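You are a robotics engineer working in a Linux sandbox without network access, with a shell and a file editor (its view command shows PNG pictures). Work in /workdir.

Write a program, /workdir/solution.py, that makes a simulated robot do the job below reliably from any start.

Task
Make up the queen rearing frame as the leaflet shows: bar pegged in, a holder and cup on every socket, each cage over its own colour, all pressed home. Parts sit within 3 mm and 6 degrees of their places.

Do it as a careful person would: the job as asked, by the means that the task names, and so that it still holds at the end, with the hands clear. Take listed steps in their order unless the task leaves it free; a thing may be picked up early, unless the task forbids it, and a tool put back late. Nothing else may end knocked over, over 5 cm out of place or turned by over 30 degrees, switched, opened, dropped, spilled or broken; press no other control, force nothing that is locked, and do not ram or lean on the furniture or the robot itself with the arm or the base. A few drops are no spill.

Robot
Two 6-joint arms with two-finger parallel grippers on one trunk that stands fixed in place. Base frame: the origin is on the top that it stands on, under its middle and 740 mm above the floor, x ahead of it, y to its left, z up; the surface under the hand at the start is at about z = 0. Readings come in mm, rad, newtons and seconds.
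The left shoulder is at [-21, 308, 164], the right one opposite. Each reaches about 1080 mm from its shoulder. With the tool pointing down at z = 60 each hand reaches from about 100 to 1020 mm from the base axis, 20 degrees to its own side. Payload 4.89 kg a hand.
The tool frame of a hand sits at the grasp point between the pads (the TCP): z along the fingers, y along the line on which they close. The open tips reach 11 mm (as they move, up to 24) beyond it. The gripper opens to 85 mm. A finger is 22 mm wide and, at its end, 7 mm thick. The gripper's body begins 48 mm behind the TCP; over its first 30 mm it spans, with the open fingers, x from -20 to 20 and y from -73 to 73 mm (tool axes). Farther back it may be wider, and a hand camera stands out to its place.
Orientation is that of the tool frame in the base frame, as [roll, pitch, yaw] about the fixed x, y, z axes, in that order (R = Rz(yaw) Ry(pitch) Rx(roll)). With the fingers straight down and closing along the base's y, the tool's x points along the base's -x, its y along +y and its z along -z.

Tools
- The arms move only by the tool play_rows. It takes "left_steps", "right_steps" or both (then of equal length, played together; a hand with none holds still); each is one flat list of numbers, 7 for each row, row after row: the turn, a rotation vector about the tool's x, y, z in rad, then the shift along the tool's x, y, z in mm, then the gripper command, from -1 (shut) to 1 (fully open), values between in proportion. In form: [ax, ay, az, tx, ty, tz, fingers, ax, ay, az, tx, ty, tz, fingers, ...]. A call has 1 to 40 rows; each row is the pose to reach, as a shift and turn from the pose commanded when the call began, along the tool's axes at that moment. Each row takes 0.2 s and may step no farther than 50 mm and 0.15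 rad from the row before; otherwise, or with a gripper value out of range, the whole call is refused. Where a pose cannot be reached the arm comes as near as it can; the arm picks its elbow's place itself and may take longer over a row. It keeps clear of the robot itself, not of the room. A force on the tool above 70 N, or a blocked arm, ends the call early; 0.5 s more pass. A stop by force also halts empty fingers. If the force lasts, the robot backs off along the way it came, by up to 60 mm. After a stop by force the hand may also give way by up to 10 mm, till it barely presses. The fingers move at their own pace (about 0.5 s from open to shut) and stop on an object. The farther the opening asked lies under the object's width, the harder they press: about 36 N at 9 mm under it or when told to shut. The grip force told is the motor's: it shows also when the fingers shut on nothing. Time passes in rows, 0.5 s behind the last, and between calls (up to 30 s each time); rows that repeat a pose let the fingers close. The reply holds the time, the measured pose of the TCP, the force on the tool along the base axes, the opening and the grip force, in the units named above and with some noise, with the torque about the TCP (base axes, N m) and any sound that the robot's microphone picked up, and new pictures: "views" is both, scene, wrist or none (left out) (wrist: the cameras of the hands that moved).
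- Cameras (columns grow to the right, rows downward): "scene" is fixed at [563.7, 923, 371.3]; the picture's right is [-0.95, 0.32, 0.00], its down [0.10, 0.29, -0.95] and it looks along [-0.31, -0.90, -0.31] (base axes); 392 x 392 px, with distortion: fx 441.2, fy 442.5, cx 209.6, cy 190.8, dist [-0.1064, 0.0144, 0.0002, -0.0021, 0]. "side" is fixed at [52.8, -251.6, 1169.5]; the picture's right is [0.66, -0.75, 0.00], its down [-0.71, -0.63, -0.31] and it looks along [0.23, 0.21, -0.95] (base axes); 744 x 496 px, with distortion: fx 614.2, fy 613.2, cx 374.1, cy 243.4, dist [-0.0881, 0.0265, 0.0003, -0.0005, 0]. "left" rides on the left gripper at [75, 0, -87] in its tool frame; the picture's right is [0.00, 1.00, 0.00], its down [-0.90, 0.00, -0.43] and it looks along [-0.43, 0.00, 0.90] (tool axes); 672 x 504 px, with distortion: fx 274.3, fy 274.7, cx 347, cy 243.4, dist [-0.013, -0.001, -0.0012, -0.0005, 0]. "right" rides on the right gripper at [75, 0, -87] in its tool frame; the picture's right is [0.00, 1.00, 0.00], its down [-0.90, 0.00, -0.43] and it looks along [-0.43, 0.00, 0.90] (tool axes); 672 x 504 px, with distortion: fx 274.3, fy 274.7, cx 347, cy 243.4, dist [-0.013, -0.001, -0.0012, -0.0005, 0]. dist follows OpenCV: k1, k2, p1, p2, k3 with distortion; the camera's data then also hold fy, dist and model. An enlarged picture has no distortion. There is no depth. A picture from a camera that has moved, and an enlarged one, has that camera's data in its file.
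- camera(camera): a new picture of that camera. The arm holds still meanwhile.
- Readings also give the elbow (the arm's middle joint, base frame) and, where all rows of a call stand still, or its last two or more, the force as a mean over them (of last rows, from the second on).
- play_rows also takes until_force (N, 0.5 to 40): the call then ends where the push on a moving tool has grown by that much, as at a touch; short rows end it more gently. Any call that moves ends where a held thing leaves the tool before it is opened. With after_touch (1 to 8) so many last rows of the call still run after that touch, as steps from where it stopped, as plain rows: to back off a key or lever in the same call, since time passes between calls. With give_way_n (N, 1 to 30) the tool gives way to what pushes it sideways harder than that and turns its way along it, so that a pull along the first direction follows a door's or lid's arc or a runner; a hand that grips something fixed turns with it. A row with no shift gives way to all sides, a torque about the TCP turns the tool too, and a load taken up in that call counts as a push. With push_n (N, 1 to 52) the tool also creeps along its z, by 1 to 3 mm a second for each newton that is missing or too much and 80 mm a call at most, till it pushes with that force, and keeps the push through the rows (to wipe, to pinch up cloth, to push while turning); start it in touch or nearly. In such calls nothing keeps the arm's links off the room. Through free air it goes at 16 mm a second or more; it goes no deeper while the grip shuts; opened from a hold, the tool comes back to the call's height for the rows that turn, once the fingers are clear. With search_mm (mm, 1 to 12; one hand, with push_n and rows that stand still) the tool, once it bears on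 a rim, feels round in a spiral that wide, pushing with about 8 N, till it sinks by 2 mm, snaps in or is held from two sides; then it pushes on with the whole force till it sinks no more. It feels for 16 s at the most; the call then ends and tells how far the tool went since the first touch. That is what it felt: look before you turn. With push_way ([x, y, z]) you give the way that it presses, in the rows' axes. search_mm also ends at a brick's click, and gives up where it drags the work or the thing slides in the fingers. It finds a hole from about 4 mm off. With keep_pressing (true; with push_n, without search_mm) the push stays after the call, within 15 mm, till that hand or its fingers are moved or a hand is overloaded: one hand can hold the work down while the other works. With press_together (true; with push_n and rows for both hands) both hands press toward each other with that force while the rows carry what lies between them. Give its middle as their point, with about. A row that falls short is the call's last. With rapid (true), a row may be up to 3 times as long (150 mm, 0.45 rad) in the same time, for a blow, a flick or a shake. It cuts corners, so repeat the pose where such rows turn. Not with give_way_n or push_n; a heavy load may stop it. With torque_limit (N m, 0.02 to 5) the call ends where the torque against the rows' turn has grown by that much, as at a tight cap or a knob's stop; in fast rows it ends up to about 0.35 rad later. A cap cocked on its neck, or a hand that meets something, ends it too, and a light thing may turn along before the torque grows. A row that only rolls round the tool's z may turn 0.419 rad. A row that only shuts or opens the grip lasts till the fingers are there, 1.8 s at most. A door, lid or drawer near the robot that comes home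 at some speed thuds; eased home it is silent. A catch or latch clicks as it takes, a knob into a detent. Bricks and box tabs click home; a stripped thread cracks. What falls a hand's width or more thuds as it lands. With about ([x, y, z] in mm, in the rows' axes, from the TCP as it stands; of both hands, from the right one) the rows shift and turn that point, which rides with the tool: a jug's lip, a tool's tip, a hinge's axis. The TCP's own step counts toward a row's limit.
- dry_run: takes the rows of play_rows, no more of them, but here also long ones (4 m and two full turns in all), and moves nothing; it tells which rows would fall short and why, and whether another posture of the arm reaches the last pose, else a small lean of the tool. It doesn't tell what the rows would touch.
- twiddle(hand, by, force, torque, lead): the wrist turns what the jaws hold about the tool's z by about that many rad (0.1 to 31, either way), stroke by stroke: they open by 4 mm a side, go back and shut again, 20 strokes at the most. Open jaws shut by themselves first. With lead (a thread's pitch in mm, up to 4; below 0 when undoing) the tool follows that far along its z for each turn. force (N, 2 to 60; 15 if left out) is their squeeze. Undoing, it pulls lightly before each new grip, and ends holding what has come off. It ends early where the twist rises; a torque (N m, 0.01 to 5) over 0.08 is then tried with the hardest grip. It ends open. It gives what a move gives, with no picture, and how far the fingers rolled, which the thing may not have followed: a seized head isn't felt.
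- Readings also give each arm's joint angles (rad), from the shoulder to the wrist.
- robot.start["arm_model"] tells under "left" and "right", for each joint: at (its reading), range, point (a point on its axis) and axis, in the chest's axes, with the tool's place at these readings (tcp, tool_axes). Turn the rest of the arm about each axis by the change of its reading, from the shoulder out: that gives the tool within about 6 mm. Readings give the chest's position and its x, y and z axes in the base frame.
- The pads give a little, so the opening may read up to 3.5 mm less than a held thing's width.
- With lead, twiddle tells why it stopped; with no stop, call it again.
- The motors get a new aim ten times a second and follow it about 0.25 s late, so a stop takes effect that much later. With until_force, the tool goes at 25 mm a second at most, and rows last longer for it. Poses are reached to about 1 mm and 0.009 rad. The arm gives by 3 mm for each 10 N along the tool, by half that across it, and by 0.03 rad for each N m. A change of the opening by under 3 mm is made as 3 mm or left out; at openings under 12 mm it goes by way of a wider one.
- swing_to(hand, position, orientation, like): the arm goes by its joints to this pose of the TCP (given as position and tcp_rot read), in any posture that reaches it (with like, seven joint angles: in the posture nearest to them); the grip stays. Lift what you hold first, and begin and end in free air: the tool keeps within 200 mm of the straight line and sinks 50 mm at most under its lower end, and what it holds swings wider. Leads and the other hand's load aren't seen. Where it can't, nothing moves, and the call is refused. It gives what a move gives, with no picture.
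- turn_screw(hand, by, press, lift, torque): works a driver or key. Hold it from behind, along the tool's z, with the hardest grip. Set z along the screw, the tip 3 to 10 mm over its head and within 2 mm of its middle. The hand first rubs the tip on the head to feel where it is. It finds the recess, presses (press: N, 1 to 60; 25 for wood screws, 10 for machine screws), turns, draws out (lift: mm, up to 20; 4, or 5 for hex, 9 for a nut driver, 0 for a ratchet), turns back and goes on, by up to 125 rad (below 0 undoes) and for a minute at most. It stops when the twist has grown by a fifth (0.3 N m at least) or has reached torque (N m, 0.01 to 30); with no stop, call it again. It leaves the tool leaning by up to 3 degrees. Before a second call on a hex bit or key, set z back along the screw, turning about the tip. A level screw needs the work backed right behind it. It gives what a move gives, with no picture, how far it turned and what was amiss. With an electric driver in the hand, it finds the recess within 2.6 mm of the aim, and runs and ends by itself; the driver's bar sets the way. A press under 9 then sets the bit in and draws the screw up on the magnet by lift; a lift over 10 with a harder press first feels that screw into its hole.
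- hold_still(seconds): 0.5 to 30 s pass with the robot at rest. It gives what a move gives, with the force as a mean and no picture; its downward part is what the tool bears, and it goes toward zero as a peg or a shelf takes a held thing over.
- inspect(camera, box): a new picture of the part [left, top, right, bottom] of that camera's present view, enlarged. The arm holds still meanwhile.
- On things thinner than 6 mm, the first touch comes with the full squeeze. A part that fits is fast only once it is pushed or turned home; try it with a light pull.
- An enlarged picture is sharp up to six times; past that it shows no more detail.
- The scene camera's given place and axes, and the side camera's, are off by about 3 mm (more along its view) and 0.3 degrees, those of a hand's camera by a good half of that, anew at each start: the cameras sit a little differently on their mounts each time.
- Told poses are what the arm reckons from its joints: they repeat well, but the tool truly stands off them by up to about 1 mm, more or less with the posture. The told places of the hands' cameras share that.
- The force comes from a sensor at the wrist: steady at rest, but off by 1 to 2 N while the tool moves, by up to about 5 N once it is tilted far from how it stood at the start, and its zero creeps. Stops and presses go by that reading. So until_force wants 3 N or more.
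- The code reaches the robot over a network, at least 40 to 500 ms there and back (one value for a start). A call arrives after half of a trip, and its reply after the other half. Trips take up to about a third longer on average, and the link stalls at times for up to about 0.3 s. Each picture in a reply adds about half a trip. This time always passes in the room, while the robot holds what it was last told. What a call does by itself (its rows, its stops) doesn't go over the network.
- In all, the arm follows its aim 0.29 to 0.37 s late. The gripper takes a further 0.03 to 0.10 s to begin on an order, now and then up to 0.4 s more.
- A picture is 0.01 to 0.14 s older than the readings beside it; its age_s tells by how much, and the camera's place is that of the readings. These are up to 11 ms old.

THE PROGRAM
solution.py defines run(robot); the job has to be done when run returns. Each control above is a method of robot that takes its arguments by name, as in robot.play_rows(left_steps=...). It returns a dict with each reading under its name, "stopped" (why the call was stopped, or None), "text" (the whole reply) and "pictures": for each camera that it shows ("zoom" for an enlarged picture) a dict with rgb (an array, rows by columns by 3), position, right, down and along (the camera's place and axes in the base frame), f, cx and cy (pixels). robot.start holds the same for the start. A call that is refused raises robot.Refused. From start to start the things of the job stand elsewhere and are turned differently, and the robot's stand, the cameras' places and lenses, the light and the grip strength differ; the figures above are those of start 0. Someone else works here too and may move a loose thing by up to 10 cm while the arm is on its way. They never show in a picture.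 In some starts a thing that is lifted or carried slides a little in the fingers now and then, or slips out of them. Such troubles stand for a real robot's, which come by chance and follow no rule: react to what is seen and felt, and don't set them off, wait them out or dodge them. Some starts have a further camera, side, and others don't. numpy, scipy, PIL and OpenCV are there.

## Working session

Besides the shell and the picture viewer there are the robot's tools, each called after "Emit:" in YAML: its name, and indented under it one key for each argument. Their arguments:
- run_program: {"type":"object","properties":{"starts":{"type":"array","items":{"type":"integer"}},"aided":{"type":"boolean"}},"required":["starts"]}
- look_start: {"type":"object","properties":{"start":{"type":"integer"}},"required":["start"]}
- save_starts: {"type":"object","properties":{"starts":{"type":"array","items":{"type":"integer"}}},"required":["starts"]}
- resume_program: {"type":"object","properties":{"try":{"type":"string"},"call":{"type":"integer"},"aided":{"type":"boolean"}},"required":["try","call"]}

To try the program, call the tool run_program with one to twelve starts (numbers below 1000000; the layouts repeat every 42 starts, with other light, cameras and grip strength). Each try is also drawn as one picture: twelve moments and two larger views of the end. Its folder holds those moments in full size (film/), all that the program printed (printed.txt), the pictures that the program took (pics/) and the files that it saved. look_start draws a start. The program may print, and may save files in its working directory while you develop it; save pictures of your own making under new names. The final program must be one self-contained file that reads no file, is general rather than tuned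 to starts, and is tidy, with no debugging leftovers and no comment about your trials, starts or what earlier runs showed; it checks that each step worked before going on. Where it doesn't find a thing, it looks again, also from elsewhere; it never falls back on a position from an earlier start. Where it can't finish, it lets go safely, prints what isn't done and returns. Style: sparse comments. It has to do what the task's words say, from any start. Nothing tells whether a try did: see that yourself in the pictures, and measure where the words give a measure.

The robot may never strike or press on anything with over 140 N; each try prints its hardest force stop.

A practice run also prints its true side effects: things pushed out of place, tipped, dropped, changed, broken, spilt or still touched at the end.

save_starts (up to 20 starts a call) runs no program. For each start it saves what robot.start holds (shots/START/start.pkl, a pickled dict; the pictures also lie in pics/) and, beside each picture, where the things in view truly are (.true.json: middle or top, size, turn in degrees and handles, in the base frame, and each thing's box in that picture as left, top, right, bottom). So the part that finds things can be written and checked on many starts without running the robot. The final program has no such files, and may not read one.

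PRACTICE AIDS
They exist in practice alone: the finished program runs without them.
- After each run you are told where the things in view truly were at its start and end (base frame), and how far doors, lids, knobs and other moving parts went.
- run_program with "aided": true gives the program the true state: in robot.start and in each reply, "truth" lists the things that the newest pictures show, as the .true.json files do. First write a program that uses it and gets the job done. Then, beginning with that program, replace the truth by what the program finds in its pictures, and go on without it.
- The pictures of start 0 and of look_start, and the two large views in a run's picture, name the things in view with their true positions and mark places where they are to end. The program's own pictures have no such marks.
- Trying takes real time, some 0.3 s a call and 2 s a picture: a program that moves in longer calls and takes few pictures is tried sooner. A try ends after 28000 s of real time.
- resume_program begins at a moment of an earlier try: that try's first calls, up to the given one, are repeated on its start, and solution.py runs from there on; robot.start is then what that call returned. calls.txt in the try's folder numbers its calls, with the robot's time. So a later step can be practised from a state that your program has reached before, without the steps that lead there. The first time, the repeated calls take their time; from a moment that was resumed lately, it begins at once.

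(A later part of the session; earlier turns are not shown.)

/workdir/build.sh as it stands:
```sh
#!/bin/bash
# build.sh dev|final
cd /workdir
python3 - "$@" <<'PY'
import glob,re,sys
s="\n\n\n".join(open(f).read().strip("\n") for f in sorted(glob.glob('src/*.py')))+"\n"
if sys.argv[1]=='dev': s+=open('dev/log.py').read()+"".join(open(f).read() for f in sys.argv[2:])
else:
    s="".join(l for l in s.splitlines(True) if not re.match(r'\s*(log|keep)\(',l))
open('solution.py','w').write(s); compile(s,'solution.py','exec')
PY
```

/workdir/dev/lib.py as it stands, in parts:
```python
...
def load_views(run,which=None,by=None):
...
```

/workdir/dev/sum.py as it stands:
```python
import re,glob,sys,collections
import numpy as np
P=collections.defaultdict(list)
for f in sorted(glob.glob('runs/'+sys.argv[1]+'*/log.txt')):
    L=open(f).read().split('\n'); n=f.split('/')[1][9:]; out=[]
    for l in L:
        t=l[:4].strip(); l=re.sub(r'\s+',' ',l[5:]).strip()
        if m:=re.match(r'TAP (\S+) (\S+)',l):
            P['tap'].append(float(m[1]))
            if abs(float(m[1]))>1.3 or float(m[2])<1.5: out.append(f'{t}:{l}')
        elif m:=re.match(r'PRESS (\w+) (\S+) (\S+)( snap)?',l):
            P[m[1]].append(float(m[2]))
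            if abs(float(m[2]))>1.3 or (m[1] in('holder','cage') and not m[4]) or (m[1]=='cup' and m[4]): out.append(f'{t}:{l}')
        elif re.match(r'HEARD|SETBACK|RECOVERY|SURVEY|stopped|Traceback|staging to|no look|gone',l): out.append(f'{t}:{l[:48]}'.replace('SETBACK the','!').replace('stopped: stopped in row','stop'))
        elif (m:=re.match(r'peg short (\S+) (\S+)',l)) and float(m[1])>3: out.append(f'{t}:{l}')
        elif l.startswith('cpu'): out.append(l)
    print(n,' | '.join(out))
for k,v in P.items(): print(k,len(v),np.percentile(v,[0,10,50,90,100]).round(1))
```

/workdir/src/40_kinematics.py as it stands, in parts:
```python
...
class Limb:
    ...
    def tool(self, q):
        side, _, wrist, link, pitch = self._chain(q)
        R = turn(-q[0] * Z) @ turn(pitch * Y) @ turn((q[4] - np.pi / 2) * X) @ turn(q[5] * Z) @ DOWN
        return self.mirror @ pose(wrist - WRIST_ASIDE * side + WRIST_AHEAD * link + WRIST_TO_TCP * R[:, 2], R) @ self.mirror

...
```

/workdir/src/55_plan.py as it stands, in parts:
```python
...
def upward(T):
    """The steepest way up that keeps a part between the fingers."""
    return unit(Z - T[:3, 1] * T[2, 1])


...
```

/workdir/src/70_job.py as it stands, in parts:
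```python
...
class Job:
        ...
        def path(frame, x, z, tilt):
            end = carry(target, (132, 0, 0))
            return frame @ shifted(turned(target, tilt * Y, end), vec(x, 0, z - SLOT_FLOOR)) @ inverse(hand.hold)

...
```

```bash
cd /workdir; cat dev/show.py; python3 - <<'E'
import sys; sys.path.insert(0,'dev')
from lib import *
l=pickle.load(open('runs/031_start19/views.pkl','rb'))
for n in range(92,106):
    m=l[n]; print(n,m['by'],m['held'] and m['held'][0], [k for k in m][:0], round(m['f']))
v=load_views('runs/031_start19',[98])[0]
print(v.tool.round(2), upward(v.tool))
E
grep -n "in hand\|wide\|peg short\|TAP\|SEAT" runs/031_start19/log.txt | head -40
```

```text
import sys; sys.path.insert(0,'/workdir/dev')
from lib import *
run=glob.glob("/workdir/runs/"+sys.argv[1]+("" if "start" in sys.argv[1] else "*"))[0]; a=[x for x in sys.argv[2:] if x!='p']; ns=[int(x) for x in a]
show(run,ns,cols=2 if len(ns)<5 else 3,w=560 if len(ns)<5 else 420,plain='p' in sys.argv)
92 aim peg [] 942
93 frame_past peg [] 274
94 aim peg [] 951
95 frame_past peg [] 274
96 sight_in peg [] 758
97 frame_past peg [] 274
98 sight_in peg [] 758
99 frame_past peg [] 274
100 sight_in peg [] 758
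101 frame_past peg [] 274
102 sight_in peg [] 759
103 frame_past peg [] 274
104 sight_in peg [] 759
105 frame_past peg [] 274
[[ -0.97  -0.03  -0.25 305.5 ]
 [ -0.03   1.    -0.01 -91.7 ]
 [  0.25  -0.    -0.97  85.  ]
 [  0.     0.     0.     1.  ]] [-0.  0.  1.]
105: 305 SEAT the bar 1 MB 269 cpu 46
114: 336     in hand [ 0.2 -0.5  0.3] 0.10 0.71
118: 343     in hand [ 0.1 -0.   0.4] -0.10 0.72
139: 398 SEAT the peg at the white end 1 MB 269 cpu 47
148: 426     in hand [ 0.  -0.   0.1] 1.40 0.78
152: 430     in hand [ 0.   0.3 -0.4] 0.10 0.72
173: 461     peg short -0.38 0
184: 487     TAP 0.36 2.79 1.00
185: 491 SEAT the peg at the blue end 1 MB 269 cpu 50
194: 518     in hand [-0.  -0.1  0.9] 0.80 0.77
198: 520     in hand [-0.1  0.3  0.2] -0.00 0.62
199: 520        wide [-0.1  0.3  0.2] -0.00 0.72
203: 527     in hand [ 0.1 -0.2  0.1] 0.10 0.81
211: 538       frame wide 2.50 0.48 [1.2 2.5 0. ] 0.79
213: 538     peg short 41.39 0
215: 542     in hand [0.  0.1 0.2] -0.10 0.63
237: 572     peg short 6.52 -1.50
244: 581     peg short 2.46 -1.50
250: 589     peg short 0.96 -1.50
261: 635       frame wide 2.50 0.31 [ 2.3  0.  -0.1] 0.72
263: 635     TAP 0.62 3.50 -1.00
264: 639 SEAT the holder on blue 1 MB 269 cpu 58
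276: 673     in hand [ 0.1  0.2 -0.3] 1.70 0.63
280: 679     in hand [-0.1  0.2  0.3] 0.40 0.60
281: 679        wide [-0.1  0.2  0.3] 0.40 0.70
298: 717 SEAT the holder on green 1 MB 269 cpu 66
310: 746     in hand [ 0.3 -0.2  0.3] 0.20 0.75
314: 754     in hand [0.  0.1 0.1] 0.10 0.68
331: 791 SEAT the holder on red 1 MB 269 cpu 74
342: 823     in hand [ 0.2  0.2 -0.1] 0.10 0.72
346: 831     in hand [ 0.  -0.1  0.2] -0.40 0.68
363: 867 SEAT the holder on yellow 1 MB 269 cpu 79
390: 941 SEAT the holder on yellow 2 MB 269 cpu 89
400: 975     in hand [ 0.6  0.  -0. ] -0.00 0.85
404: 982     in hand [ 0.1 -0.1  0.2] 0.10 0.81
421:1021 SEAT the holder on white 1 MB 269 cpu 93
447:1106 SEAT the holder on white 2 MB 269 cpu 101
456:1135     in hand [-0.6  0.2 -0.2] -0.10 0.77
460:1142     in hand [0.1 0.1 0.2] -0.10 0.69
477:1181 SEAT the cup on blue 1 MB 269 cpu 104
```

```bash
cd /workdir; python3 dev/show.py 031_start19 94 96 98 102; sed -n 194,262p runs/031_start19/log.txt
```

```text
 518     in hand [-0.  -0.1  0.9] 0.80 0.77
 518         view 93 frame_past call 280
 518     frame [ 0.5  0.5 -0.1] 0.30 0.90
 520         view 94 aim call 282
 520     in hand [-0.1  0.3  0.2] -0.00 0.62
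 520        wide [-0.1  0.3  0.2] -0.00 0.72
 520         view 95 frame_past call 283
 520     frame [-0.  -0.5 -0.1] -0.03 0.67
 527         view 96 sight_in call 287
 527     in hand [ 0.1 -0.2  0.1] 0.10 0.81
 527         view 97 frame_past call 288
 527     frame [-0. -0. -0.] 0.04 0.82
 533       push 46.20 [0. 0. 0.] 14.00 
 535       push 42.90 [-0.7 -0.1 -0. ] 14.00 
 536       push 40.00 [-3.  -0.4  0.3] 14.00 
 538         view 98 sight_in call 296
 538         view 99 frame_past call 297
 538       frame wide 2.50 0.48 [1.2 2.5 0. ] 0.79
 538     frame [1.2 2.5 0. ] 0.67 0.79
 538     peg short 41.39 0
 542         view 100 sight_in call 299
 542     in hand [0.  0.1 0.2] -0.10 0.63
 542         view 101 frame_past call 300
 542     frame [0.1 0.  0. ] 0.02 0.83
 545       push 46.20 [0. 0. 0.] 14.00 
 547       push 43.00 [-0.2 -0.2 -0. ] 14.00 
 549       push 39.70 [-1.6 -1.5 -0.2] 14.00 
 550       push 38.90 [-2.1 -1.9 -0.1] 14.00 
 552       push 38.00 [-2.1 -1.6 -0.8] 14.00 
 554       push 36.60 [-1.7 -1.6 -0.8] 14.00 
 555       push 35.60 [-0.7 -1.2 -0.6] 14.00 
 557       push 31.90 [-0.5 -0.1  0.1] 14.00 
 559       push 28.20 [-0.6 -0.6  0.1] 14.00 
 560       push 24.70 [-0.6 -0.2 -0.9] 14.00 
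 562       push 21.30 [-0.4 -0.3 -0.1] 14.00 
 564       push 17.70 [-0.4 -0.4 -0.1] 14.00 
 565       push 14.00 [-0.2 -0.1 -0. ] 14.00 
 567       push 10.90 [ 0.1 -0.2  0.2] 14.00 
 569       push 7.90 [-2.1 -0.4  0.9] 14.00 
 570       push 6.90 [-2.8 -0.5  0.8] 14.00 
 572         view 102 sight_in call 319
 572         view 103 frame_past call 320
 572     frame [ 0.5 -0.4 -0. ] 0.19 0.60
 572     peg short 6.52 -1.50
 576       push 7.80 [-0.6 -3.5 -2.8] 14.00 
 578       push 3.70 [-1.9 -1.8 -0.2] 14.00 
 580       push 2.50 [-2.7  0.6  0.9] 14.00 
 581         view 104 sight_in call 327
 581         view 105 frame_past call 328
 581     frame [ 0.7 -0.2 -0.1] 0.22 0.63
 581     peg short 2.46 -1.50
 586       push 3.60 [ 0.1 -0.5 -0.1] 14.00 
 587       push 0.80 [-3.2 -1.   0.4] 14.00 
 589         view 106 sight_in call 334
 589         view 107 frame_past call 335
 589     frame [ 0.6 -0.4 -0.2] 0.33 0.64
 589     peg short 0.96 -1.50
 604         view 108 look call 340
 604     frame [-0.4  0.3  0.4] 0.05 0.93
 604     stands [-0.2 -0.6 -1. ] 1.00 0.81
 626       push 10.60 [0. 0. 0.] 0.00 
 628       push 7.40 [-0.2 -0.5 -0.2] 0.00 
 630       push 4.70 [-0.3 -0.6 -0.1] 0.00 
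 631       push 2.80 [-0.2 -0.2  0.1] 0.00 
 633       push 0.90 [-3.5 -1.   0.4] 0.00 
 635         view 109 tap_peg call 354
 635         view 110 tap_peg call 355
 635       frame wide 2.50 0.31 [ 2.3  0.  -0.1] 0.72
 635     frame [ 2.3  0.  -0.1] 0.17 0.72
```

View /workdir/tmp/a.png

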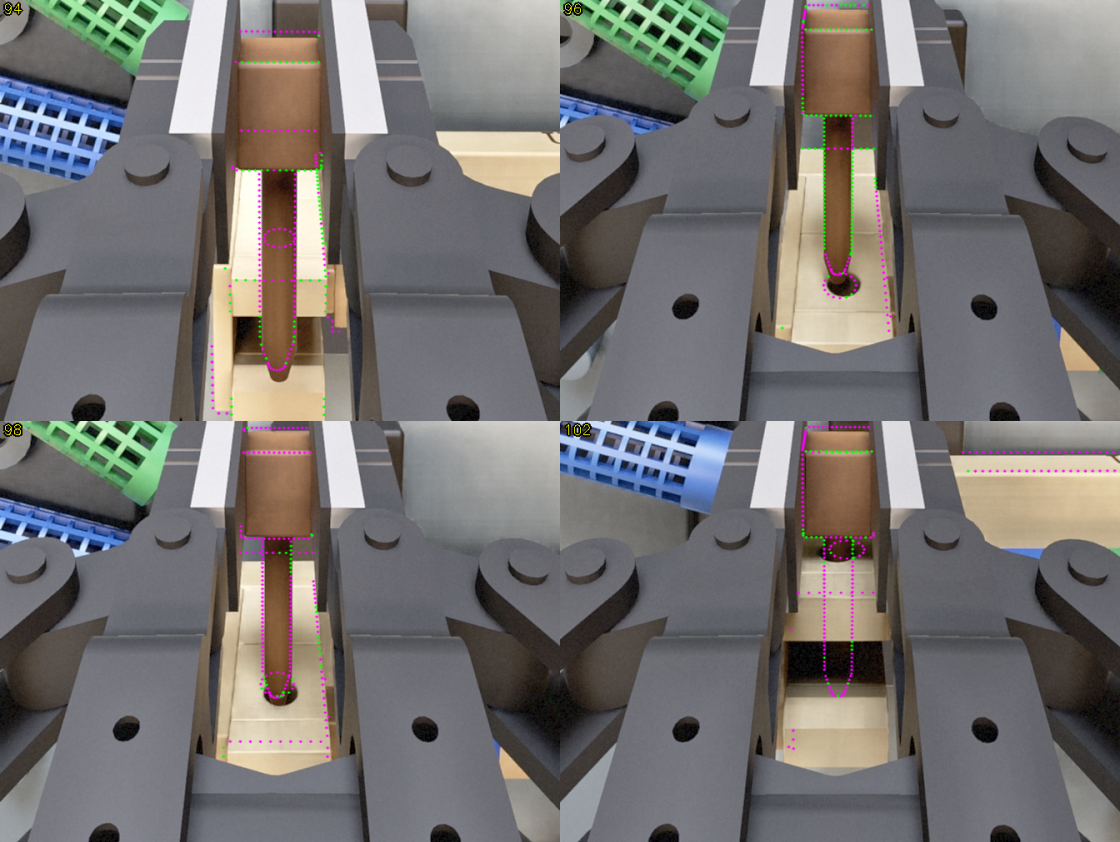

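```bash
cd /workdir; ./build.sh dev; cp -r src tmp/src_v4; df -h /workdir | tail -1; du -sh runs; free -m
```

```text
/dev/vda        252G  6.2G   75G   8% /
4.5G	runs
               total        used        free      shared  buff/cache   available
Mem:            3984         401        3268          13         572        3583
Swap:              0           0           0
```

Emit:
run_program:
  starts: [1,4,7,11,13,17,21,23,25,27,28]

```text
start 1: the program ran to its end; ended at 1966 s after 1137 calls; force stops 0; side effects: none; picture: runs/032_start1/film.png
truly, at the start (base frame, mm): rearing frame middle [303.0, 99.0, 41.0], turned 178.0 degrees; cell bar middle [465.0, 335.0, 19.0], turned -90.0 degrees; locking peg middle [390.0, 456.0, 15.0], turned -12.0 degrees; locking peg middle [398.0, 253.0, 15.0], turned -114.0 degrees; cell cup middle [532.0, -318.0, 9.0], turned 76.0 degrees; cell cup middle [308.0, -155.0, 17.0], turned 164.0 degrees; cell cup middle [390.0, -411.0, 17.0], turned -118.0 degrees; cell cup middle [470.0, -267.0, 17.0], turned 113.0 degrees; cell cup middle [533.0, -212.0, 9.0], turned -53.0 degrees; cup holder middle [196.0, 455.0, 8.0], turned -108.0 degrees; queen cage middle [394.0, -360.0, 20.0], turned -107.0 degrees; cup holder middle [298.0, 460.0, 16.0], turned -85.0 degrees; queen cage middle [339.0, -339.0, 20.0], turned -60.0 degrees; cup holder middle [271.0, 323.0, 16.0], turned -63.0 degrees; queen cage middle [486.0, -40.0, 12.0], turned 152.0 degrees; cup holder middle [107.0, 272.0, 8.0], turned 95.0 degrees
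truly, at the end (base frame, mm): rearing frame middle [301.0, 97.0, 41.0], turned 178.0 degrees; cell bar middle [300.0, 97.0, 61.0], turned 178.0 degrees; locking peg middle [178.0, 108.0, 66.0], turned 178.0 degrees; locking peg middle [422.0, 101.0, 66.0], turned 178.0 degrees; cell cup middle [344.0, 96.0, 88.0], turned 143.0 degrees; cell cup middle [212.0, 100.0, 88.0], turned -19.0 degrees; cell cup middle [388.0, 95.0, 88.0], turned 89.0 degrees; cell cup middle [300.0, 97.0, 88.0], turned 25.0 degrees; cell cup middle [256.0, 98.0, 88.0], turned 79.0 degrees; cup holder middle [344.0, 96.0, 76.0], turned 73.0 degrees; queen cage middle [388.0, 94.0, 99.0], turned -51.0 degrees; cup holder middle [300.0, 97.0, 76.0], turned 63.0 degrees; queen cage middle [344.0, 96.0, 99.0], turned -30.0 degrees; cup holder middle [388.0, 94.0, 76.0], turned 19.0 degrees; queen cage middle [300.0, 97.0, 99.0], turned -2.0 degrees; cup holder middle [256.0, 98.0, 76.0], turned 75.0 degrees
the holder on red: the holder is not where it was; looking again
The frame is made up.

start 4: the program ran to its end; ended at 2483 s after 1288 calls; force stops 0; side effects: none; picture: runs/032_start4/film.png
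truly, at the start (base frame, mm): rearing frame middle [346.0, 68.0, 41.0], turned 175.0 degrees; cell bar middle [465.0, 435.0, 19.0], turned -90.0 degrees; locking peg middle [382.0, 569.0, 15.0], turned 33.0 degrees; locking peg middle [402.0, 461.0, 15.0], turned -76.0 degrees; cell cup middle [504.0, -274.0, 17.0], turned -110.0 degrees; cell cup middle [467.0, -298.0, 17.0], turned -131.0 degrees; cell cup middle [353.0, -216.0, 17.0], turned 139.0 degrees; cell cup middle [344.0, -58.0, 17.0], turned 117.0 degrees; cell cup middle [424.0, -139.0, 17.0], turned 7.0 degrees; cup holder middle [176.0, 491.0, 8.0], turned 1.0 degrees; queen cage middle [415.0, -292.0, 20.0], turned 46.0 degrees; cup holder middle [247.0, 570.0, 16.0], turned -11.0 degrees; queen cage middle [373.0, -174.0, 20.0], turned 143.0 degrees; cup holder middle [251.0, 369.0, 16.0], turned 18.0 degrees; queen cage middle [461.0, -68.0, 20.0], turned 159.0 degrees; cup holder middle [246.0, 280.0, 8.0], turned -83.0 degrees
truly, at the end (base frame, mm): rearing frame middle [343.0, 68.0, 41.0], turned 175.0 degrees; cell bar middle [344.0, 67.0, 61.0], turned 175.0 degrees; locking peg middle [223.0, 87.0, 66.0], turned 175.0 degrees; locking peg middle [466.0, 63.0, 66.0], turned 174.0 degrees; cell cup middle [388.0, 63.0, 88.0], turned -154.0 degrees; cell cup middle [431.0, 59.0, 88.0], turned -104.0 degrees; cell cup middle [344.0, 68.0, 88.0], turned 169.0 degrees; cell cup middle [256.0, 76.0, 88.0], turned -63.0 degrees; cell cup middle [300.0, 71.0, 88.0], turned -149.0 degrees; cup holder middle [344.0, 67.0, 76.0], turned 101.0 degrees; queen cage middle [431.0, 59.0, 99.0], turned -40.0 degrees; cup holder middle [388.0, 63.0, 76.0], turned 51.0 degrees; queen cage middle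 [388.0, 63.0, 99.0], turned -54.0 degrees; cup holder middle [300.0, 71.0, 76.0], turned 70.0 degrees; queen cage middle [344.0, 67.0, 99.0], turned -1.0 degrees; cup holder middle [256.0, 76.0, 76.0], turned -145.0 degrees
the peg at the blue end: the peg is not in the fingers; looking again
The frame is made up.

start 7: the program ran to its end; ended at 2118 s after 1188 calls; force stops 0; side effects: none; picture: runs/032_start7/film.png
truly, at the start (base frame, mm): rearing frame middle [370.0, 30.0, 41.0], turned -90.0 degrees; cell bar middle [487.0, 379.0, 19.0], turned 98.0 degrees; locking peg middle [334.0, 391.0, 15.0], turned -26.0 degrees; locking peg middle [342.0, 225.0, 15.0], turned 24.0 degrees; cell cup middle [502.0, -346.0, 17.0], turned 56.0 degrees; cell cup middle [304.0, -319.0, 17.0], turned -153.0 degrees; cell cup middle [339.0, -250.0, 17.0], turned -163.0 degrees; cell cup middle [372.0, -210.0, 17.0], turned -122.0 degrees; cell cup middle [490.0, -252.0, 17.0], turned 111.0 degrees; cup holder middle [169.0, 352.0, 8.0], turned 136.0 degrees; queen cage middle [522.0, -306.0, 20.0], turned 4.0 degrees; cup holder middle [186.0, 435.0, 8.0], turned -66.0 degrees; queen cage middle [444.0, -293.0, 20.0], turned 30.0 degrees; cup holder middle [226.0, 327.0, 8.0], turned -140.0 degrees; queen cage middle [436.0, -135.0, 20.0], turned 115.0 degrees; cup holder middle [190.0, 161.0, 8.0], turned 118.0 degrees
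truly, at the end (base frame, mm): rearing frame middle [373.0, 29.0, 41.0], turned -91.0 degrees; cell bar middle [373.0, 28.0, 61.0], turned -91.0 degrees; locking peg middle [363.0, -93.0, 66.0], turned -91.0 degrees; locking peg middle [369.0, 151.0, 66.0], turned -91.0 degrees; cell cup middle [375.0, 115.0, 88.0], turned -52.0 degrees; cell cup middle [374.0, 72.0, 88.0], turned 115.0 degrees; cell cup middle [372.0, -16.0, 88.0], turned -70.0 degrees; cell cup middle [371.0, -60.0, 88.0], turned 162.0 degrees; cell cup middle [373.0, 27.0, 88.0], turned 70.0 degrees; cup holder middle [373.0, 28.0, 76.0], turned 74.0 degrees; queen cage middle [375.0, 116.0, 99.0], turned 121.0 degrees; cup holder middle [375.0, 116.0, 76.0], turned 61.0 degrees; queen cage middle [374.0, 72.0, 99.0], turned -178.0 degrees; cup holder middle [374.0, 72.0, 76.0], turned 44.0 degrees; queen cage middle [373.0, 28.0, 99.0], turned -5.0 degrees; cup holder middle [371.0, -60.0, 76.0], turned 59.0 degrees
the peg at the blue end: the left arm did not arrive: it fell short; looking again
the holder on yellow: the left hand fell short; looking again
the cage on red: the red cage is not where it was; looking again
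The frame is made up.

start 11: the program ran to its end; ended at 2139 s after 1190 calls; force stops 0; side effects: none; picture: runs/032_start11/film.png
truly, at the start (base frame, mm): rearing frame middle [367.0, 21.0, 41.0], turned -89.0 degrees; cell bar middle [470.0, 439.0, 19.0], turned 81.0 degrees; locking peg middle [365.0, 436.0, 15.0], turned 91.0 degrees; locking peg middle [416.0, 252.0, 15.0], turned 91.0 degrees; cell cup middle [489.0, -197.0, 17.0], turned -138.0 degrees; cell cup middle [324.0, -151.0, 17.0], turned 94.0 degrees; cell cup middle [518.0, -240.0, 17.0], turned -25.0 degrees; cell cup middle [308.0, -414.0, 17.0], turned 64.0 degrees; cell cup middle [373.0, -342.0, 17.0], turned 21.0 degrees; cup holder middle [278.0, 462.0, 16.0], turned -91.0 degrees; queen cage middle [537.0, -342.0, 17.0], turned -92.0 degrees; cup holder middle [178.0, 389.0, 8.0], turned -117.0 degrees; queen cage middle [358.0, -304.0, 20.0], turned 65.0 degrees; cup holder middle [179.0, 255.0, 8.0], turned -147.0 degrees; queen cage middle [489.0, 0.0, 12.0], turned 139.0 degrees; cup holder middle [257.0, 198.0, 16.0], turned -94.0 degrees
truly, at the end (base frame, mm): rearing frame middle [370.0, 20.0, 41.0], turned -90.0 degrees; cell bar middle [370.0, 20.0, 61.0], turned -90.0 degrees; locking peg middle [363.0, -101.0, 66.0], turned -90.0 degrees; locking peg middle [362.0, 142.0, 66.0], turned -90.0 degrees; cell cup middle [370.0, -24.0, 88.0], turned -51.0 degrees; cell cup middle [371.0, -68.0, 88.0], turned 111.0 degrees; cell cup middle [370.0, 20.0, 88.0], turned -129.0 degrees; cell cup middle [370.0, 108.0, 88.0], turned 93.0 degrees; cell cup middle [369.0, 64.0, 88.0], turned -111.0 degrees; cup holder middle [370.0, -24.0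, 76.0], turned 53.0 degrees; queen cage middle [370.0, 108.0, 99.0], turned 100.0 degrees; cup holder middle [369.0, 108.0, 76.0], turned 25.0 degrees; queen cage middle [370.0, 64.0, 99.0], turned 30.0 degrees; cup holder middle [370.0, 20.0, 76.0], turned 52.0 degrees; queen cage middle [370.0, 20.0, 99.0], turned -15.0 degrees; cup holder middle [370.0, 64.0, 76.0], turned 25.0 degrees
the holder on white: the holder is not in the fingers; looking again
The frame is made up.

start 13: the program ran to its end; ended at 2081 s after 1200 calls; force stops 0; side effects: none; picture: runs/032_start13/film.png
truly, at the start (base frame, mm): rearing frame middle [379.0, -78.0, 41.0], turned -90.0 degrees; cell bar middle [528.0, 214.0, 19.0], turned -176.0 degrees; locking peg middle [412.0, 351.0, 15.0], turned 126.0 degrees; locking peg middle [407.0, 281.0, 15.0], turned 153.0 degrees; cell cup middle [487.0, -322.0, 17.0], turned 170.0 degrees; cell cup middle [361.0, -317.0, 17.0], turned -113.0 degrees; cell cup middle [327.0, -264.0, 17.0], turned 162.0 degrees; cell cup middle [500.0, -373.0, 17.0], turned -6.0 degrees; cell cup middle [363.0, -379.0, 17.0], turned 29.0 degrees; cup holder middle [130.0, 274.0, 8.0], turned -48.0 degrees; queen cage middle [471.0, -446.0, 20.0], turned 74.0 degrees; cup holder middle [180.0, 253.0, 8.0], turned -160.0 degrees; queen cage middle [404.0, -443.0, 20.0], turned 140.0 degrees; cup holder middle [191.0, 57.0, 8.0], turned -42.0 degrees; queen cage middle [488.0, -106.0, 12.0], turned 44.0 degrees; cup holder middle [246.0, 110.0, 16.0], turned 28.0 degrees
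truly, at the end (base frame, mm): rearing frame middle [381.0, -79.0, 41.0], turned -91.0 degrees; cell bar middle [381.0, -79.0, 61.0], turned -91.0 degrees; locking peg middle [372.0, -202.0, 66.0], turned -90.0 degrees; locking peg middle [375.0, 42.0, 66.0], turned -91.0 degrees; cell cup middle [380.0, -79.0, 88.0], turned 38.0 degrees; cell cup middle [381.0, -123.0, 88.0], turned 107.0 degrees; cell cup middle [380.0, -167.0, 88.0], turned -40.0 degrees; cell cup middle [381.0, 9.0, 88.0], turned -151.0 degrees; cell cup middle [382.0, -36.0, 88.0], turned -89.0 degrees; cup holder middle [381.0, 9.0, 76.0], turned 90.0 degrees; queen cage middle [382.0, 9.0, 99.0], turned 78.0 degrees; cup holder middle [380.0, -123.0, 76.0], turned 60.0 degrees; queen cage middle [381.0, -35.0, 99.0], turned 38.0 degrees; cup holder middle [381.0, -35.0, 76.0], turned 68.0 degrees; queen cage middle [381.0, -79.0, 99.0], turned -159.0 degrees; cup holder middle [381.0, -79.0, 76.0], turned 145.0 degrees
the cage on green: the green cage is not in the fingers; looking again
The frame is made up.

start 17: the program ran to its end; ended at 2127 s after 1210 calls; force stops 0; side effects: none; picture: runs/032_start17/film.png
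truly, at the start (base frame, mm): rearing frame middle [374.0, 149.0, 41.0], turned -3.0 degrees; cell bar middle [490.0, 388.0, 19.0], turned -100.0 degrees; locking peg middle [384.0, 518.0, 15.0], turned 170.0 degrees; locking peg middle [360.0, 414.0, 15.0], turned -87.0 degrees; cell cup middle [396.0, -103.0, 17.0], turned -166.0 degrees; cell cup middle [323.0, -293.0, 17.0], turned 92.0 degrees; cell cup middle [356.0, -198.0, 17.0], turned -125.0 degrees; cell cup middle [334.0, -28.0, 9.0], turned -84.0 degrees; cell cup middle [330.0, -240.0, 17.0], turned -87.0 degrees; cup holder middle [188.0, 537.0, 8.0], turned -145.0 degrees; queen cage middle [509.0, -208.0, 20.0], turned -1.0 degrees; cup holder middle [272.0, 558.0, 16.0], turned 72.0 degrees; queen cage middle [432.0, -304.0, 20.0], turned 156.0 degrees; cup holder middle [211.0, 357.0, 8.0], turned 132.0 degrees; queen cage middle [498.0, -84.0, 20.0], turned 173.0 degrees; cup holder middle [257.0, 433.0, 16.0], turned -46.0 degrees
truly, at the end (base frame, mm): rearing frame middle [379.0, 165.0, 41.0], turned -9.0 degrees; cell bar middle [379.0, 165.0, 61.0], turned -9.0 degrees; locking peg middle [499.0, 138.0, 66.0], turned -9.0 degrees; locking peg middle [257.0, 177.0, 66.0], turned -9.0 degrees; cell cup middle [422.0, 159.0, 88.0], turned -132.0 degrees; cell cup middle [292.0, 180.0, 88.0], turned 125.0 degrees; cell cup middle [379.0, 165.0, 88.0], turned -59.0 degrees; cell cup middle [465.0, 152.0, 88.0], turned -85.0 degrees; cell cup middle [335.0, 172.0, 88.0], turned -155.0 degrees; cup holder middle [422.0, 158.0, 76.0], turned -42.0 degrees; queen cage middle [292.0, 180.0, 99.0], turned -90.0 degrees; cup holder middle [292.0, 180.0, 76.0], turned 64.0 degrees; queen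 cage middle [335.0, 173.0, 99.0], turned -117.0 degrees; cup holder middle [465.0, 151.0, 76.0], turned 96.0 degrees; queen cage middle [379.0, 165.0, 99.0], turned 114.0 degrees; cup holder middle [335.0, 173.0, 76.0], turned 107.0 degrees
the bar: the bar is not in the fingers; looking again
the bar: the bar is not in the fingers; looking again
The frame is made up.

start 21: the program ran to its end; ended at 2640 s after 1335 calls; force stops 0; side effects: none; picture: runs/032_start21/film.png
truly, at the start (base frame, mm): rearing frame middle [357.0, -69.0, 41.0], turned -91.0 degrees; cell bar middle [465.0, 235.0, 19.0], turned -90.0 degrees; locking peg middle [389.0, 356.0, 15.0], turned -134.0 degrees; locking peg middle [516.0, 216.0, 15.0], turned -128.0 degrees; cell cup middle [343.0, -354.0, 17.0], turned -10.0 degrees; cell cup middle [440.0, -362.0, 17.0], turned 33.0 degrees; cell cup middle [500.0, -441.0, 17.0], turned 32.0 degrees; cell cup middle [468.0, -369.0, 17.0], turned -76.0 degrees; cell cup middle [507.0, -498.0, 17.0], turned -85.0 degrees; cup holder middle [240.0, 262.0, 16.0], turned 52.0 degrees; queen cage middle [383.0, -491.0, 19.0], turned -178.0 degrees; cup holder middle [135.0, 275.0, 8.0], turned -115.0 degrees; queen cage middle [455.0, -438.0, 20.0], turned 123.0 degrees; cup holder middle [245.0, 168.0, 16.0], turned 0.0 degrees; queen cage middle [484.0, -184.0, 12.0], turned 11.0 degrees; cup holder middle [264.0, 127.0, 16.0], turned 76.0 degrees
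truly, at the end (base frame, mm): rearing frame middle [398.0, -86.0, 41.0], turned -91.0 degrees; cell bar middle [398.0, -86.0, 61.0], turned -91.0 degrees; locking peg middle [389.0, -208.0, 66.0], turned 94.0 degrees; locking peg middle [392.0, 36.0, 66.0], turned 90.0 degrees; cell cup middle [397.0, -174.0, 88.0], turned -14.0 degrees; cell cup middle [397.0, -130.0, 88.0], turned 95.0 degrees; cell cup middle [398.0, -42.0, 88.0], turned -6.0 degrees; cell cup middle [398.0, -86.0, 88.0], turned -122.0 degrees; cell cup middle [398.0, 1.0, 88.0], turned 36.0 degrees; cup holder middle [398.0, -86.0, 76.0], turned 48.0 degrees; queen cage middle [398.0, 2.0, 99.0], turned -147.0 degrees; cup holder middle [398.0, 2.0, 76.0], turned 100.0 degrees; queen cage middle [398.0, -42.0, 99.0], turned 106.0 degrees; cup holder middle [397.0, -174.0, 76.0], turned 49.0 degrees; queen cage middle [398.0, -86.0, 99.0], turned -116.0 degrees; cup holder middle [398.0, -42.0, 76.0], turned 66.0 degrees
the peg at the blue end: the peg lies a little differently; looking again
the peg at the blue end: the frame is not where it was; looking again
The frame is made up.

start 23: the program ran to its end; ended at 2432 s after 1278 calls; force stops 0; side effects: none; picture: runs/032_start23/film.png
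truly, at the start (base frame, mm): rearing frame middle [328.0, -94.0, 41.0], turned 172.0 degrees; cell bar middle [489.0, 325.0, 19.0], turned -13.0 degrees; locking peg middle [320.0, 179.0, 15.0], turned -4.0 degrees; locking peg middle [426.0, 171.0, 15.0], turned -4.0 degrees; cell cup middle [457.0, -511.0, 17.0], turned -161.0 degrees; cell cup middle [493.0, -421.0, 17.0], turned -34.0 degrees; cell cup middle [338.0, -500.0, 17.0], turned -30.0 degrees; cell cup middle [385.0, -410.0, 17.0], turned 11.0 degrees; cell cup middle [505.0, -486.0, 17.0], turned 92.0 degrees; cup holder middle [149.0, 260.0, 8.0], turned 2.0 degrees; queen cage middle [512.0, -366.0, 19.0], turned 158.0 degrees; cup holder middle [255.0, 341.0, 16.0], turned -43.0 degrees; queen cage middle [437.0, -355.0, 20.0], turned -104.0 degrees; cup holder middle [244.0, 108.0, 16.0], turned -117.0 degrees; queen cage middle [493.0, -275.0, 20.0], turned -75.0 degrees; cup holder middle [150.0, 119.0, 8.0], turned 121.0 degrees
truly, at the end (base frame, mm): rearing frame middle [318.0, -113.0, 41.0], turned 165.0 degrees; cell bar middle [318.0, -112.0, 61.0], turned 165.0 degrees; locking peg middle [438.0, -138.0, 66.0], turned -14.0 degrees; locking peg middle [203.0, -74.0, 66.0], turned 165.0 degrees; cell cup middle [403.0, -136.0, 88.0], turned 119.0 degrees; cell cup middle [276.0, -101.0, 88.0], turned -138.0 degrees; cell cup middle [318.0, -113.0, 88.0], turned 173.0 degrees; cell cup middle [233.0, -90.0, 88.0], turned -3.0 degrees; cell cup middle [360.0, -124.0, 88.0], turned 156.0 degrees; cup holder middle [360.0, -124.0, 76.0], turned 52.0 degrees; queen cage middle [403.0, -135.0, 99.0], turned -63.0 degrees; cup holder middle [403.0, -135.0, 76.0], turned -19.0 degrees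; queen cage middle [360.0, -124.0, 99.0], turned -50.0 degrees; cup holder middle [275.0, -101.0, 76.0], turned 36.0 degrees; queen cage middle [318.0, -112.0, 99.0], turned -7.0 degrees; cup holder middle [233.0, -89.0, 76.0], turned 45.0 degrees
the peg at the blue end: the frame is not where it was; looking again
the holder on white: the holder is not in the fingers; looking again
The frame is made up.

start 25: the program ran to its end; ended at 2031 s after 1172 calls; force stops 0; side effects: none; picture: runs/032_start25/film.png
truly, at the start (base frame, mm): rearing frame middle [317.0, -115.0, 41.0], turned 163.0 degrees; cell bar middle [404.0, 182.0, 19.0], turned -90.0 degrees; locking peg middle [336.0, 287.0, 15.0], turned -45.0 degrees; locking peg middle [350.0, 164.0, 15.0], turned -179.0 degrees; cell cup middle [321.0, -413.0, 17.0], turned 73.0 degrees; cell cup middle [388.0, -457.0, 17.0], turned 168.0 degrees; cell cup middle [297.0, -320.0, 17.0], turned 114.0 degrees; cell cup middle [458.0, -396.0, 17.0], turned 50.0 degrees; cell cup middle [451.0, -530.0, 17.0], turned 15.0 degrees; cup holder middle [182.0, 283.0, 16.0], turned 179.0 degrees; queen cage middle [306.0, -555.0, 20.0], turned -11.0 degrees; cup holder middle [85.0, 265.0, 8.0], turned 2.0 degrees; queen cage middle [252.0, -293.0, 20.0], turned -159.0 degrees; cup holder middle [240.0, 11.0, 8.0], turned -18.0 degrees; queen cage middle [380.0, -286.0, 20.0], turned 15.0 degrees; cup holder middle [231.0, 54.0, 16.0], turned -95.0 degrees
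truly, at the end (base frame, mm): rearing frame middle [314.0, -118.0, 41.0], turned 163.0 degrees; cell bar middle [314.0, -118.0, 61.0], turned 163.0 degrees; locking peg middle [201.0, -75.0, 66.0], turned 163.0 degrees; locking peg middle [433.0, -147.0, 66.0], turned 163.0 degrees; cell cup middle [272.0, -104.0, 88.0], turned 58.0 degrees; cell cup middle [356.0, -131.0, 88.0], turned -170.0 degrees; cell cup middle [230.0, -91.0, 88.0], turned 112.0 degrees; cell cup middle [314.0, -118.0, 88.0], turned -145.0 degrees; cell cup middle [398.0, -144.0, 88.0], turned -104.0 degrees; cup holder middle [230.0, -91.0, 76.0], turned 37.0 degrees; queen cage middle [398.0, -144.0, 99.0], turned -52.0 degrees; cup holder middle [398.0, -144.0, 76.0], turned 119.0 degrees; queen cage middle [356.0, -131.0, 99.0], turned -66.0 degrees; cup holder middle [356.0, -131.0, 76.0], turned 18.0 degrees; queen cage middle [314.0, -118.0, 99.0], turned -24.0 degrees; cup holder middle [314.0, -118.0, 76.0], turned -84.0 degrees
the cage on red: the red cage is not where it was; looking again
The frame is made up.

start 27: the program ran to its end; ended at 2173 s after 1157 calls; force stops 0; side effects: none; picture: runs/032_start27/film.png
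truly, at the start (base frame, mm): rearing frame middle [379.0, -64.0, 41.0], turned -93.0 degrees; cell bar middle [457.0, 292.0, 19.0], turned 87.0 degrees; locking peg middle [361.0, 302.0, 15.0], turned -160.0 degrees; locking peg middle [411.0, 315.0, 15.0], turned 3.0 degrees; cell cup middle [517.0, -484.0, 17.0], turned 119.0 degrees; cell cup middle [367.0, -522.0, 9.0], turned -85.0 degrees; cell cup middle [440.0, -383.0, 17.0], turned 4.0 degrees; cell cup middle [515.0, -525.0, 9.0], turned -131.0 degrees; cell cup middle [374.0, -317.0, 17.0], turned 126.0 degrees; cup holder middle [297.0, 206.0, 16.0], turned -99.0 degrees; queen cage middle [384.0, -458.0, 20.0], turned 131.0 degrees; cup holder middle [132.0, 267.0, 8.0], turned -8.0 degrees; queen cage middle [337.0, -258.0, 19.0], turned -159.0 degrees; cup holder middle [120.0, 124.0, 8.0], turned 176.0 degrees; queen cage middle [386.0, -277.0, 20.0], turned 4.0 degrees; cup holder middle [179.0, 75.0, 8.0], turned 66.0 degrees
truly, at the end (base frame, mm): rearing frame middle [381.0, -65.0, 41.0], turned -93.0 degrees; cell bar middle [380.0, -65.0, 61.0], turned -93.0 degrees; locking peg middle [380.0, 58.0, 66.0], turned -93.0 degrees; locking peg middle [367.0, -185.0, 66.0], turned -93.0 degrees; cell cup middle [381.0, -66.0, 88.0], turned -154.0 degrees; cell cup middle [383.0, -21.0, 88.0], turned -66.0 degrees; cell cup middle [378.0, -109.0, 88.0], turned -51.0 degrees; cell cup middle [385.0, 22.0, 88.0], turned -124.0 degrees; cell cup middle [376.0, -153.0, 88.0], turned -28.0 degrees; cup holder middle [383.0, -21.0, 76.0], turned 146.0 degrees; queen cage middle [385.0, 23.0, 99.0], turned 48.0 degrees; cup holder middle [385.0, 23.0, 76.0], turned 77.0 degrees; queen cage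 middle [383.0, -21.0, 99.0], turned 8.0 degrees; cup holder middle [378.0, -109.0, 76.0], turned 57.0 degrees; queen cage middle [380.0, -65.0, 99.0], turned -38.0 degrees; cup holder middle [380.0, -65.0, 76.0], turned 53.0 degrees
the peg at the white end: the peg is not where it was; looking again
The frame is made up.

start 28: the program ran to its end; ended at 2119 s after 1085 calls; force stops 0; side effects: none; picture: runs/032_start28/film.png
truly, at the start (base frame, mm): rearing frame middle [311.0, -58.0, 41.0], turned 148.0 degrees; cell bar middle [442.0, 344.0, 19.0], turned 14.0 degrees; locking peg middle [404.0, 201.0, 15.0], turned 28.0 degrees; locking peg middle [509.0, 171.0, 15.0], turned -79.0 degrees; cell cup middle [472.0, -523.0, 9.0], turned -72.0 degrees; cell cup middle [358.0, -476.0, 17.0], turned 15.0 degrees; cell cup middle [464.0, -340.0, 17.0], turned -136.0 degrees; cell cup middle [340.0, -291.0, 17.0], turned -158.0 degrees; cell cup middle [367.0, -323.0, 17.0], turned 85.0 degrees; cup holder middle [155.0, 261.0, 8.0], turned 101.0 degrees; queen cage middle [368.0, -189.0, 12.0], turned -136.0 degrees; cup holder middle [255.0, 329.0, 16.0], turned 78.0 degrees; queen cage middle [490.0, -416.0, 20.0], turned -116.0 degrees; cup holder middle [257.0, 142.0, 16.0], turned 50.0 degrees; queen cage middle [395.0, -286.0, 20.0], turned -178.0 degrees; cup holder middle [209.0, 199.0, 8.0], turned 124.0 degrees
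truly, at the end (base frame, mm): rearing frame middle [309.0, -59.0, 41.0], turned 148.0 degrees; cell bar middle [308.0, -59.0, 61.0], turned 148.0 degrees; locking peg middle [416.0, -117.0, 66.0], turned 148.0 degrees; locking peg middle [209.0, 12.0, 66.0], turned 148.0 degrees; cell cup middle [346.0, -82.0, 88.0], turned 57.0 degrees; cell cup middle [308.0, -59.0, 88.0], turned -74.0 degrees; cell cup middle [271.0, -36.0, 88.0], turned -129.0 degrees; cell cup middle [233.0, -12.0, 88.0], turned 93.0 degrees; cell cup middle [382.0, -106.0, 88.0], turned -92.0 degrees; cup holder middle [271.0, -36.0, 76.0], turned 59.0 degrees; queen cage middle [383.0, -106.0, 99.0], turned -112.0 degrees; cup holder middle [308.0, -59.0, 76.0], turned -10.0 degrees; queen cage middle [345.0, -82.0, 99.0], turned -34.0 degrees; cup holder middle [383.0, -106.0, 76.0], turned 99.0 degrees; queen cage middle [308.0, -59.0, 99.0], turned -19.0 degrees; cup holder middle [234.0, -12.0, 76.0], turned -106.0 degrees
the cup on green: the cup is not where it was; looking again
The frame is made up.
```

```bash
cd /workdir; python3 dev/sum.py 032
```

```text
1 715:! holder is not where it was | 919:staging to [481.9 288.9 35.6] [-0. 0. -1.] | 1202:PRESS cup -1.40 49.00 | 1294:PRESS cup -1.40 48.30 | 1588:stop 11 (right hand): the for | cpu 189.96 MB 267
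11 445:peg short 38.80 0 | 1006:staging to [484.2 285.3 36.5] [-0. 0. -1.] | 1011:! holder is not in the fingers | cpu 212.84 MB 270
13 144:no look at [ 4.1 501.4 14. ] | 814:staging to [259.6 -35.5 25.9] [ 0. 0. -1.] | 961:staging to [438.7 191.9 35.7] [-0.5 -0.1 -0.9] | 1615:HEARD thud | 1615:! green cage is not in the fingers | 1814:staging to [251.9 -38.3 31.6] [-0.1 -0.2 -1. ] | cpu 240.84 MB 264
17 295:HEARD thud | 295:! bar is not in the fingers | 327:! bar is not in the fingers | 802:staging to [262.8 33.8 28.6] [ 0. 0. -1.] | 944:staging to [481.5 531. 35.7] [-0.3 -0.4 -0.9] | 1086:staging to [484.5 536.1 35.7] [-0.3 -0.4 -0.9] | cpu 287.61 MB 266
21 520:TAP 27.83 3.38 1.00 | 550:TAP 4.26 -0.07 1.00 | 580:! peg lies a little differently | 723:! frame is not where it was | 1173:staging to [262.5 -39. 25.9] [ 0. 0. -1.] | 1328:staging to [441.3 208.7 35.7] [-0.5 -0.1 -0.9] | 1956:staging to [272.1 -65. 31.6] [-0.1 -0.2 -1. ] | 2216:staging to [279.9 -51.5 23.8] [ 0. -0. -1.] | 2422:stop 10 (right hand): the for | cpu 311.99 MB 269
23 535:! frame is not where it was | 1091:staging to [306.1 47. 26.9] [-0.7 0.1 -0.7] | 1246:staging to [477.4 286.8 35.5] [-0.2 -0.1 -1. ] | 1249:! holder is not in the fingers | 1983:staging to [ 469.4 -480.1 33.4] [ 0. -0. -1.] | 2283:stop 11 (right hand): the for | cpu 317.03 MB 269
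25 888:staging to [328.8 84.6 36.2] [-0. -0. -1.] | 1556:! red cage is not where it was | 1714:staging to [323.6 84.3 38.6] [-0.2 0.2 -1. ] | cpu 230.59 MB 267
27 419:! peg is not where it was | 1026:staging to [445.3 191.2 34.9] [-0.7 -0.2 -0.7] | 1490:PRESS cup -1.60 49.00 | 1877:staging to [ 468.6 -293.7 39.6] [-0.2 -0.1 -1. ] | cpu 207.70 MB 262
28 1182:! cup is not where it was | cpu 189.21 MB 271
4 543:! peg is not in the fingers | 691:staging to [442.1 204.7 28.4] [-0. 0. -1.] | 875:staging to [462.3 248.7 28.7] [-0.5 -0.2 -0.9] | 1068:staging to [482.4 529.2 36.7] [-0.3 -0.4 -0.9] | 1227:staging to [480.2 525.5 36.1] [-0.1 -0.2 -1. ] | 1370:staging to [463.2 259.8 32. ] [-0.5 -0.6 -0.6] | 1934:PRESS cup -1.40 48.40 | cpu 248.14 MB 268
7 580:! left arm did not arrive: it fell sho | 858:staging to [483.6 283.8 35.8] [-0. 0. -1.] | 925:stop 2 (left hand): the arm w | 925:! left hand fell short | 1031:staging to [483. 285. 36.6] [ 0. -0. -1.] | 1752:! red cage is not where it was | cpu 216.26 MB 272
bar 11 [-1.  -0.3 -0.2  0.2  0.2]
tap 46 [-0.6 -0.3  0.1  0.5 27.8]
holder 55 [-0.9 -0.7  0.2  0.7  1.1]
cup 55 [-1.6 -1.3 -1.  -0.6 -0.4]
cage 55 [-0.7 -0.2  0.1  0.5  0.8]
```

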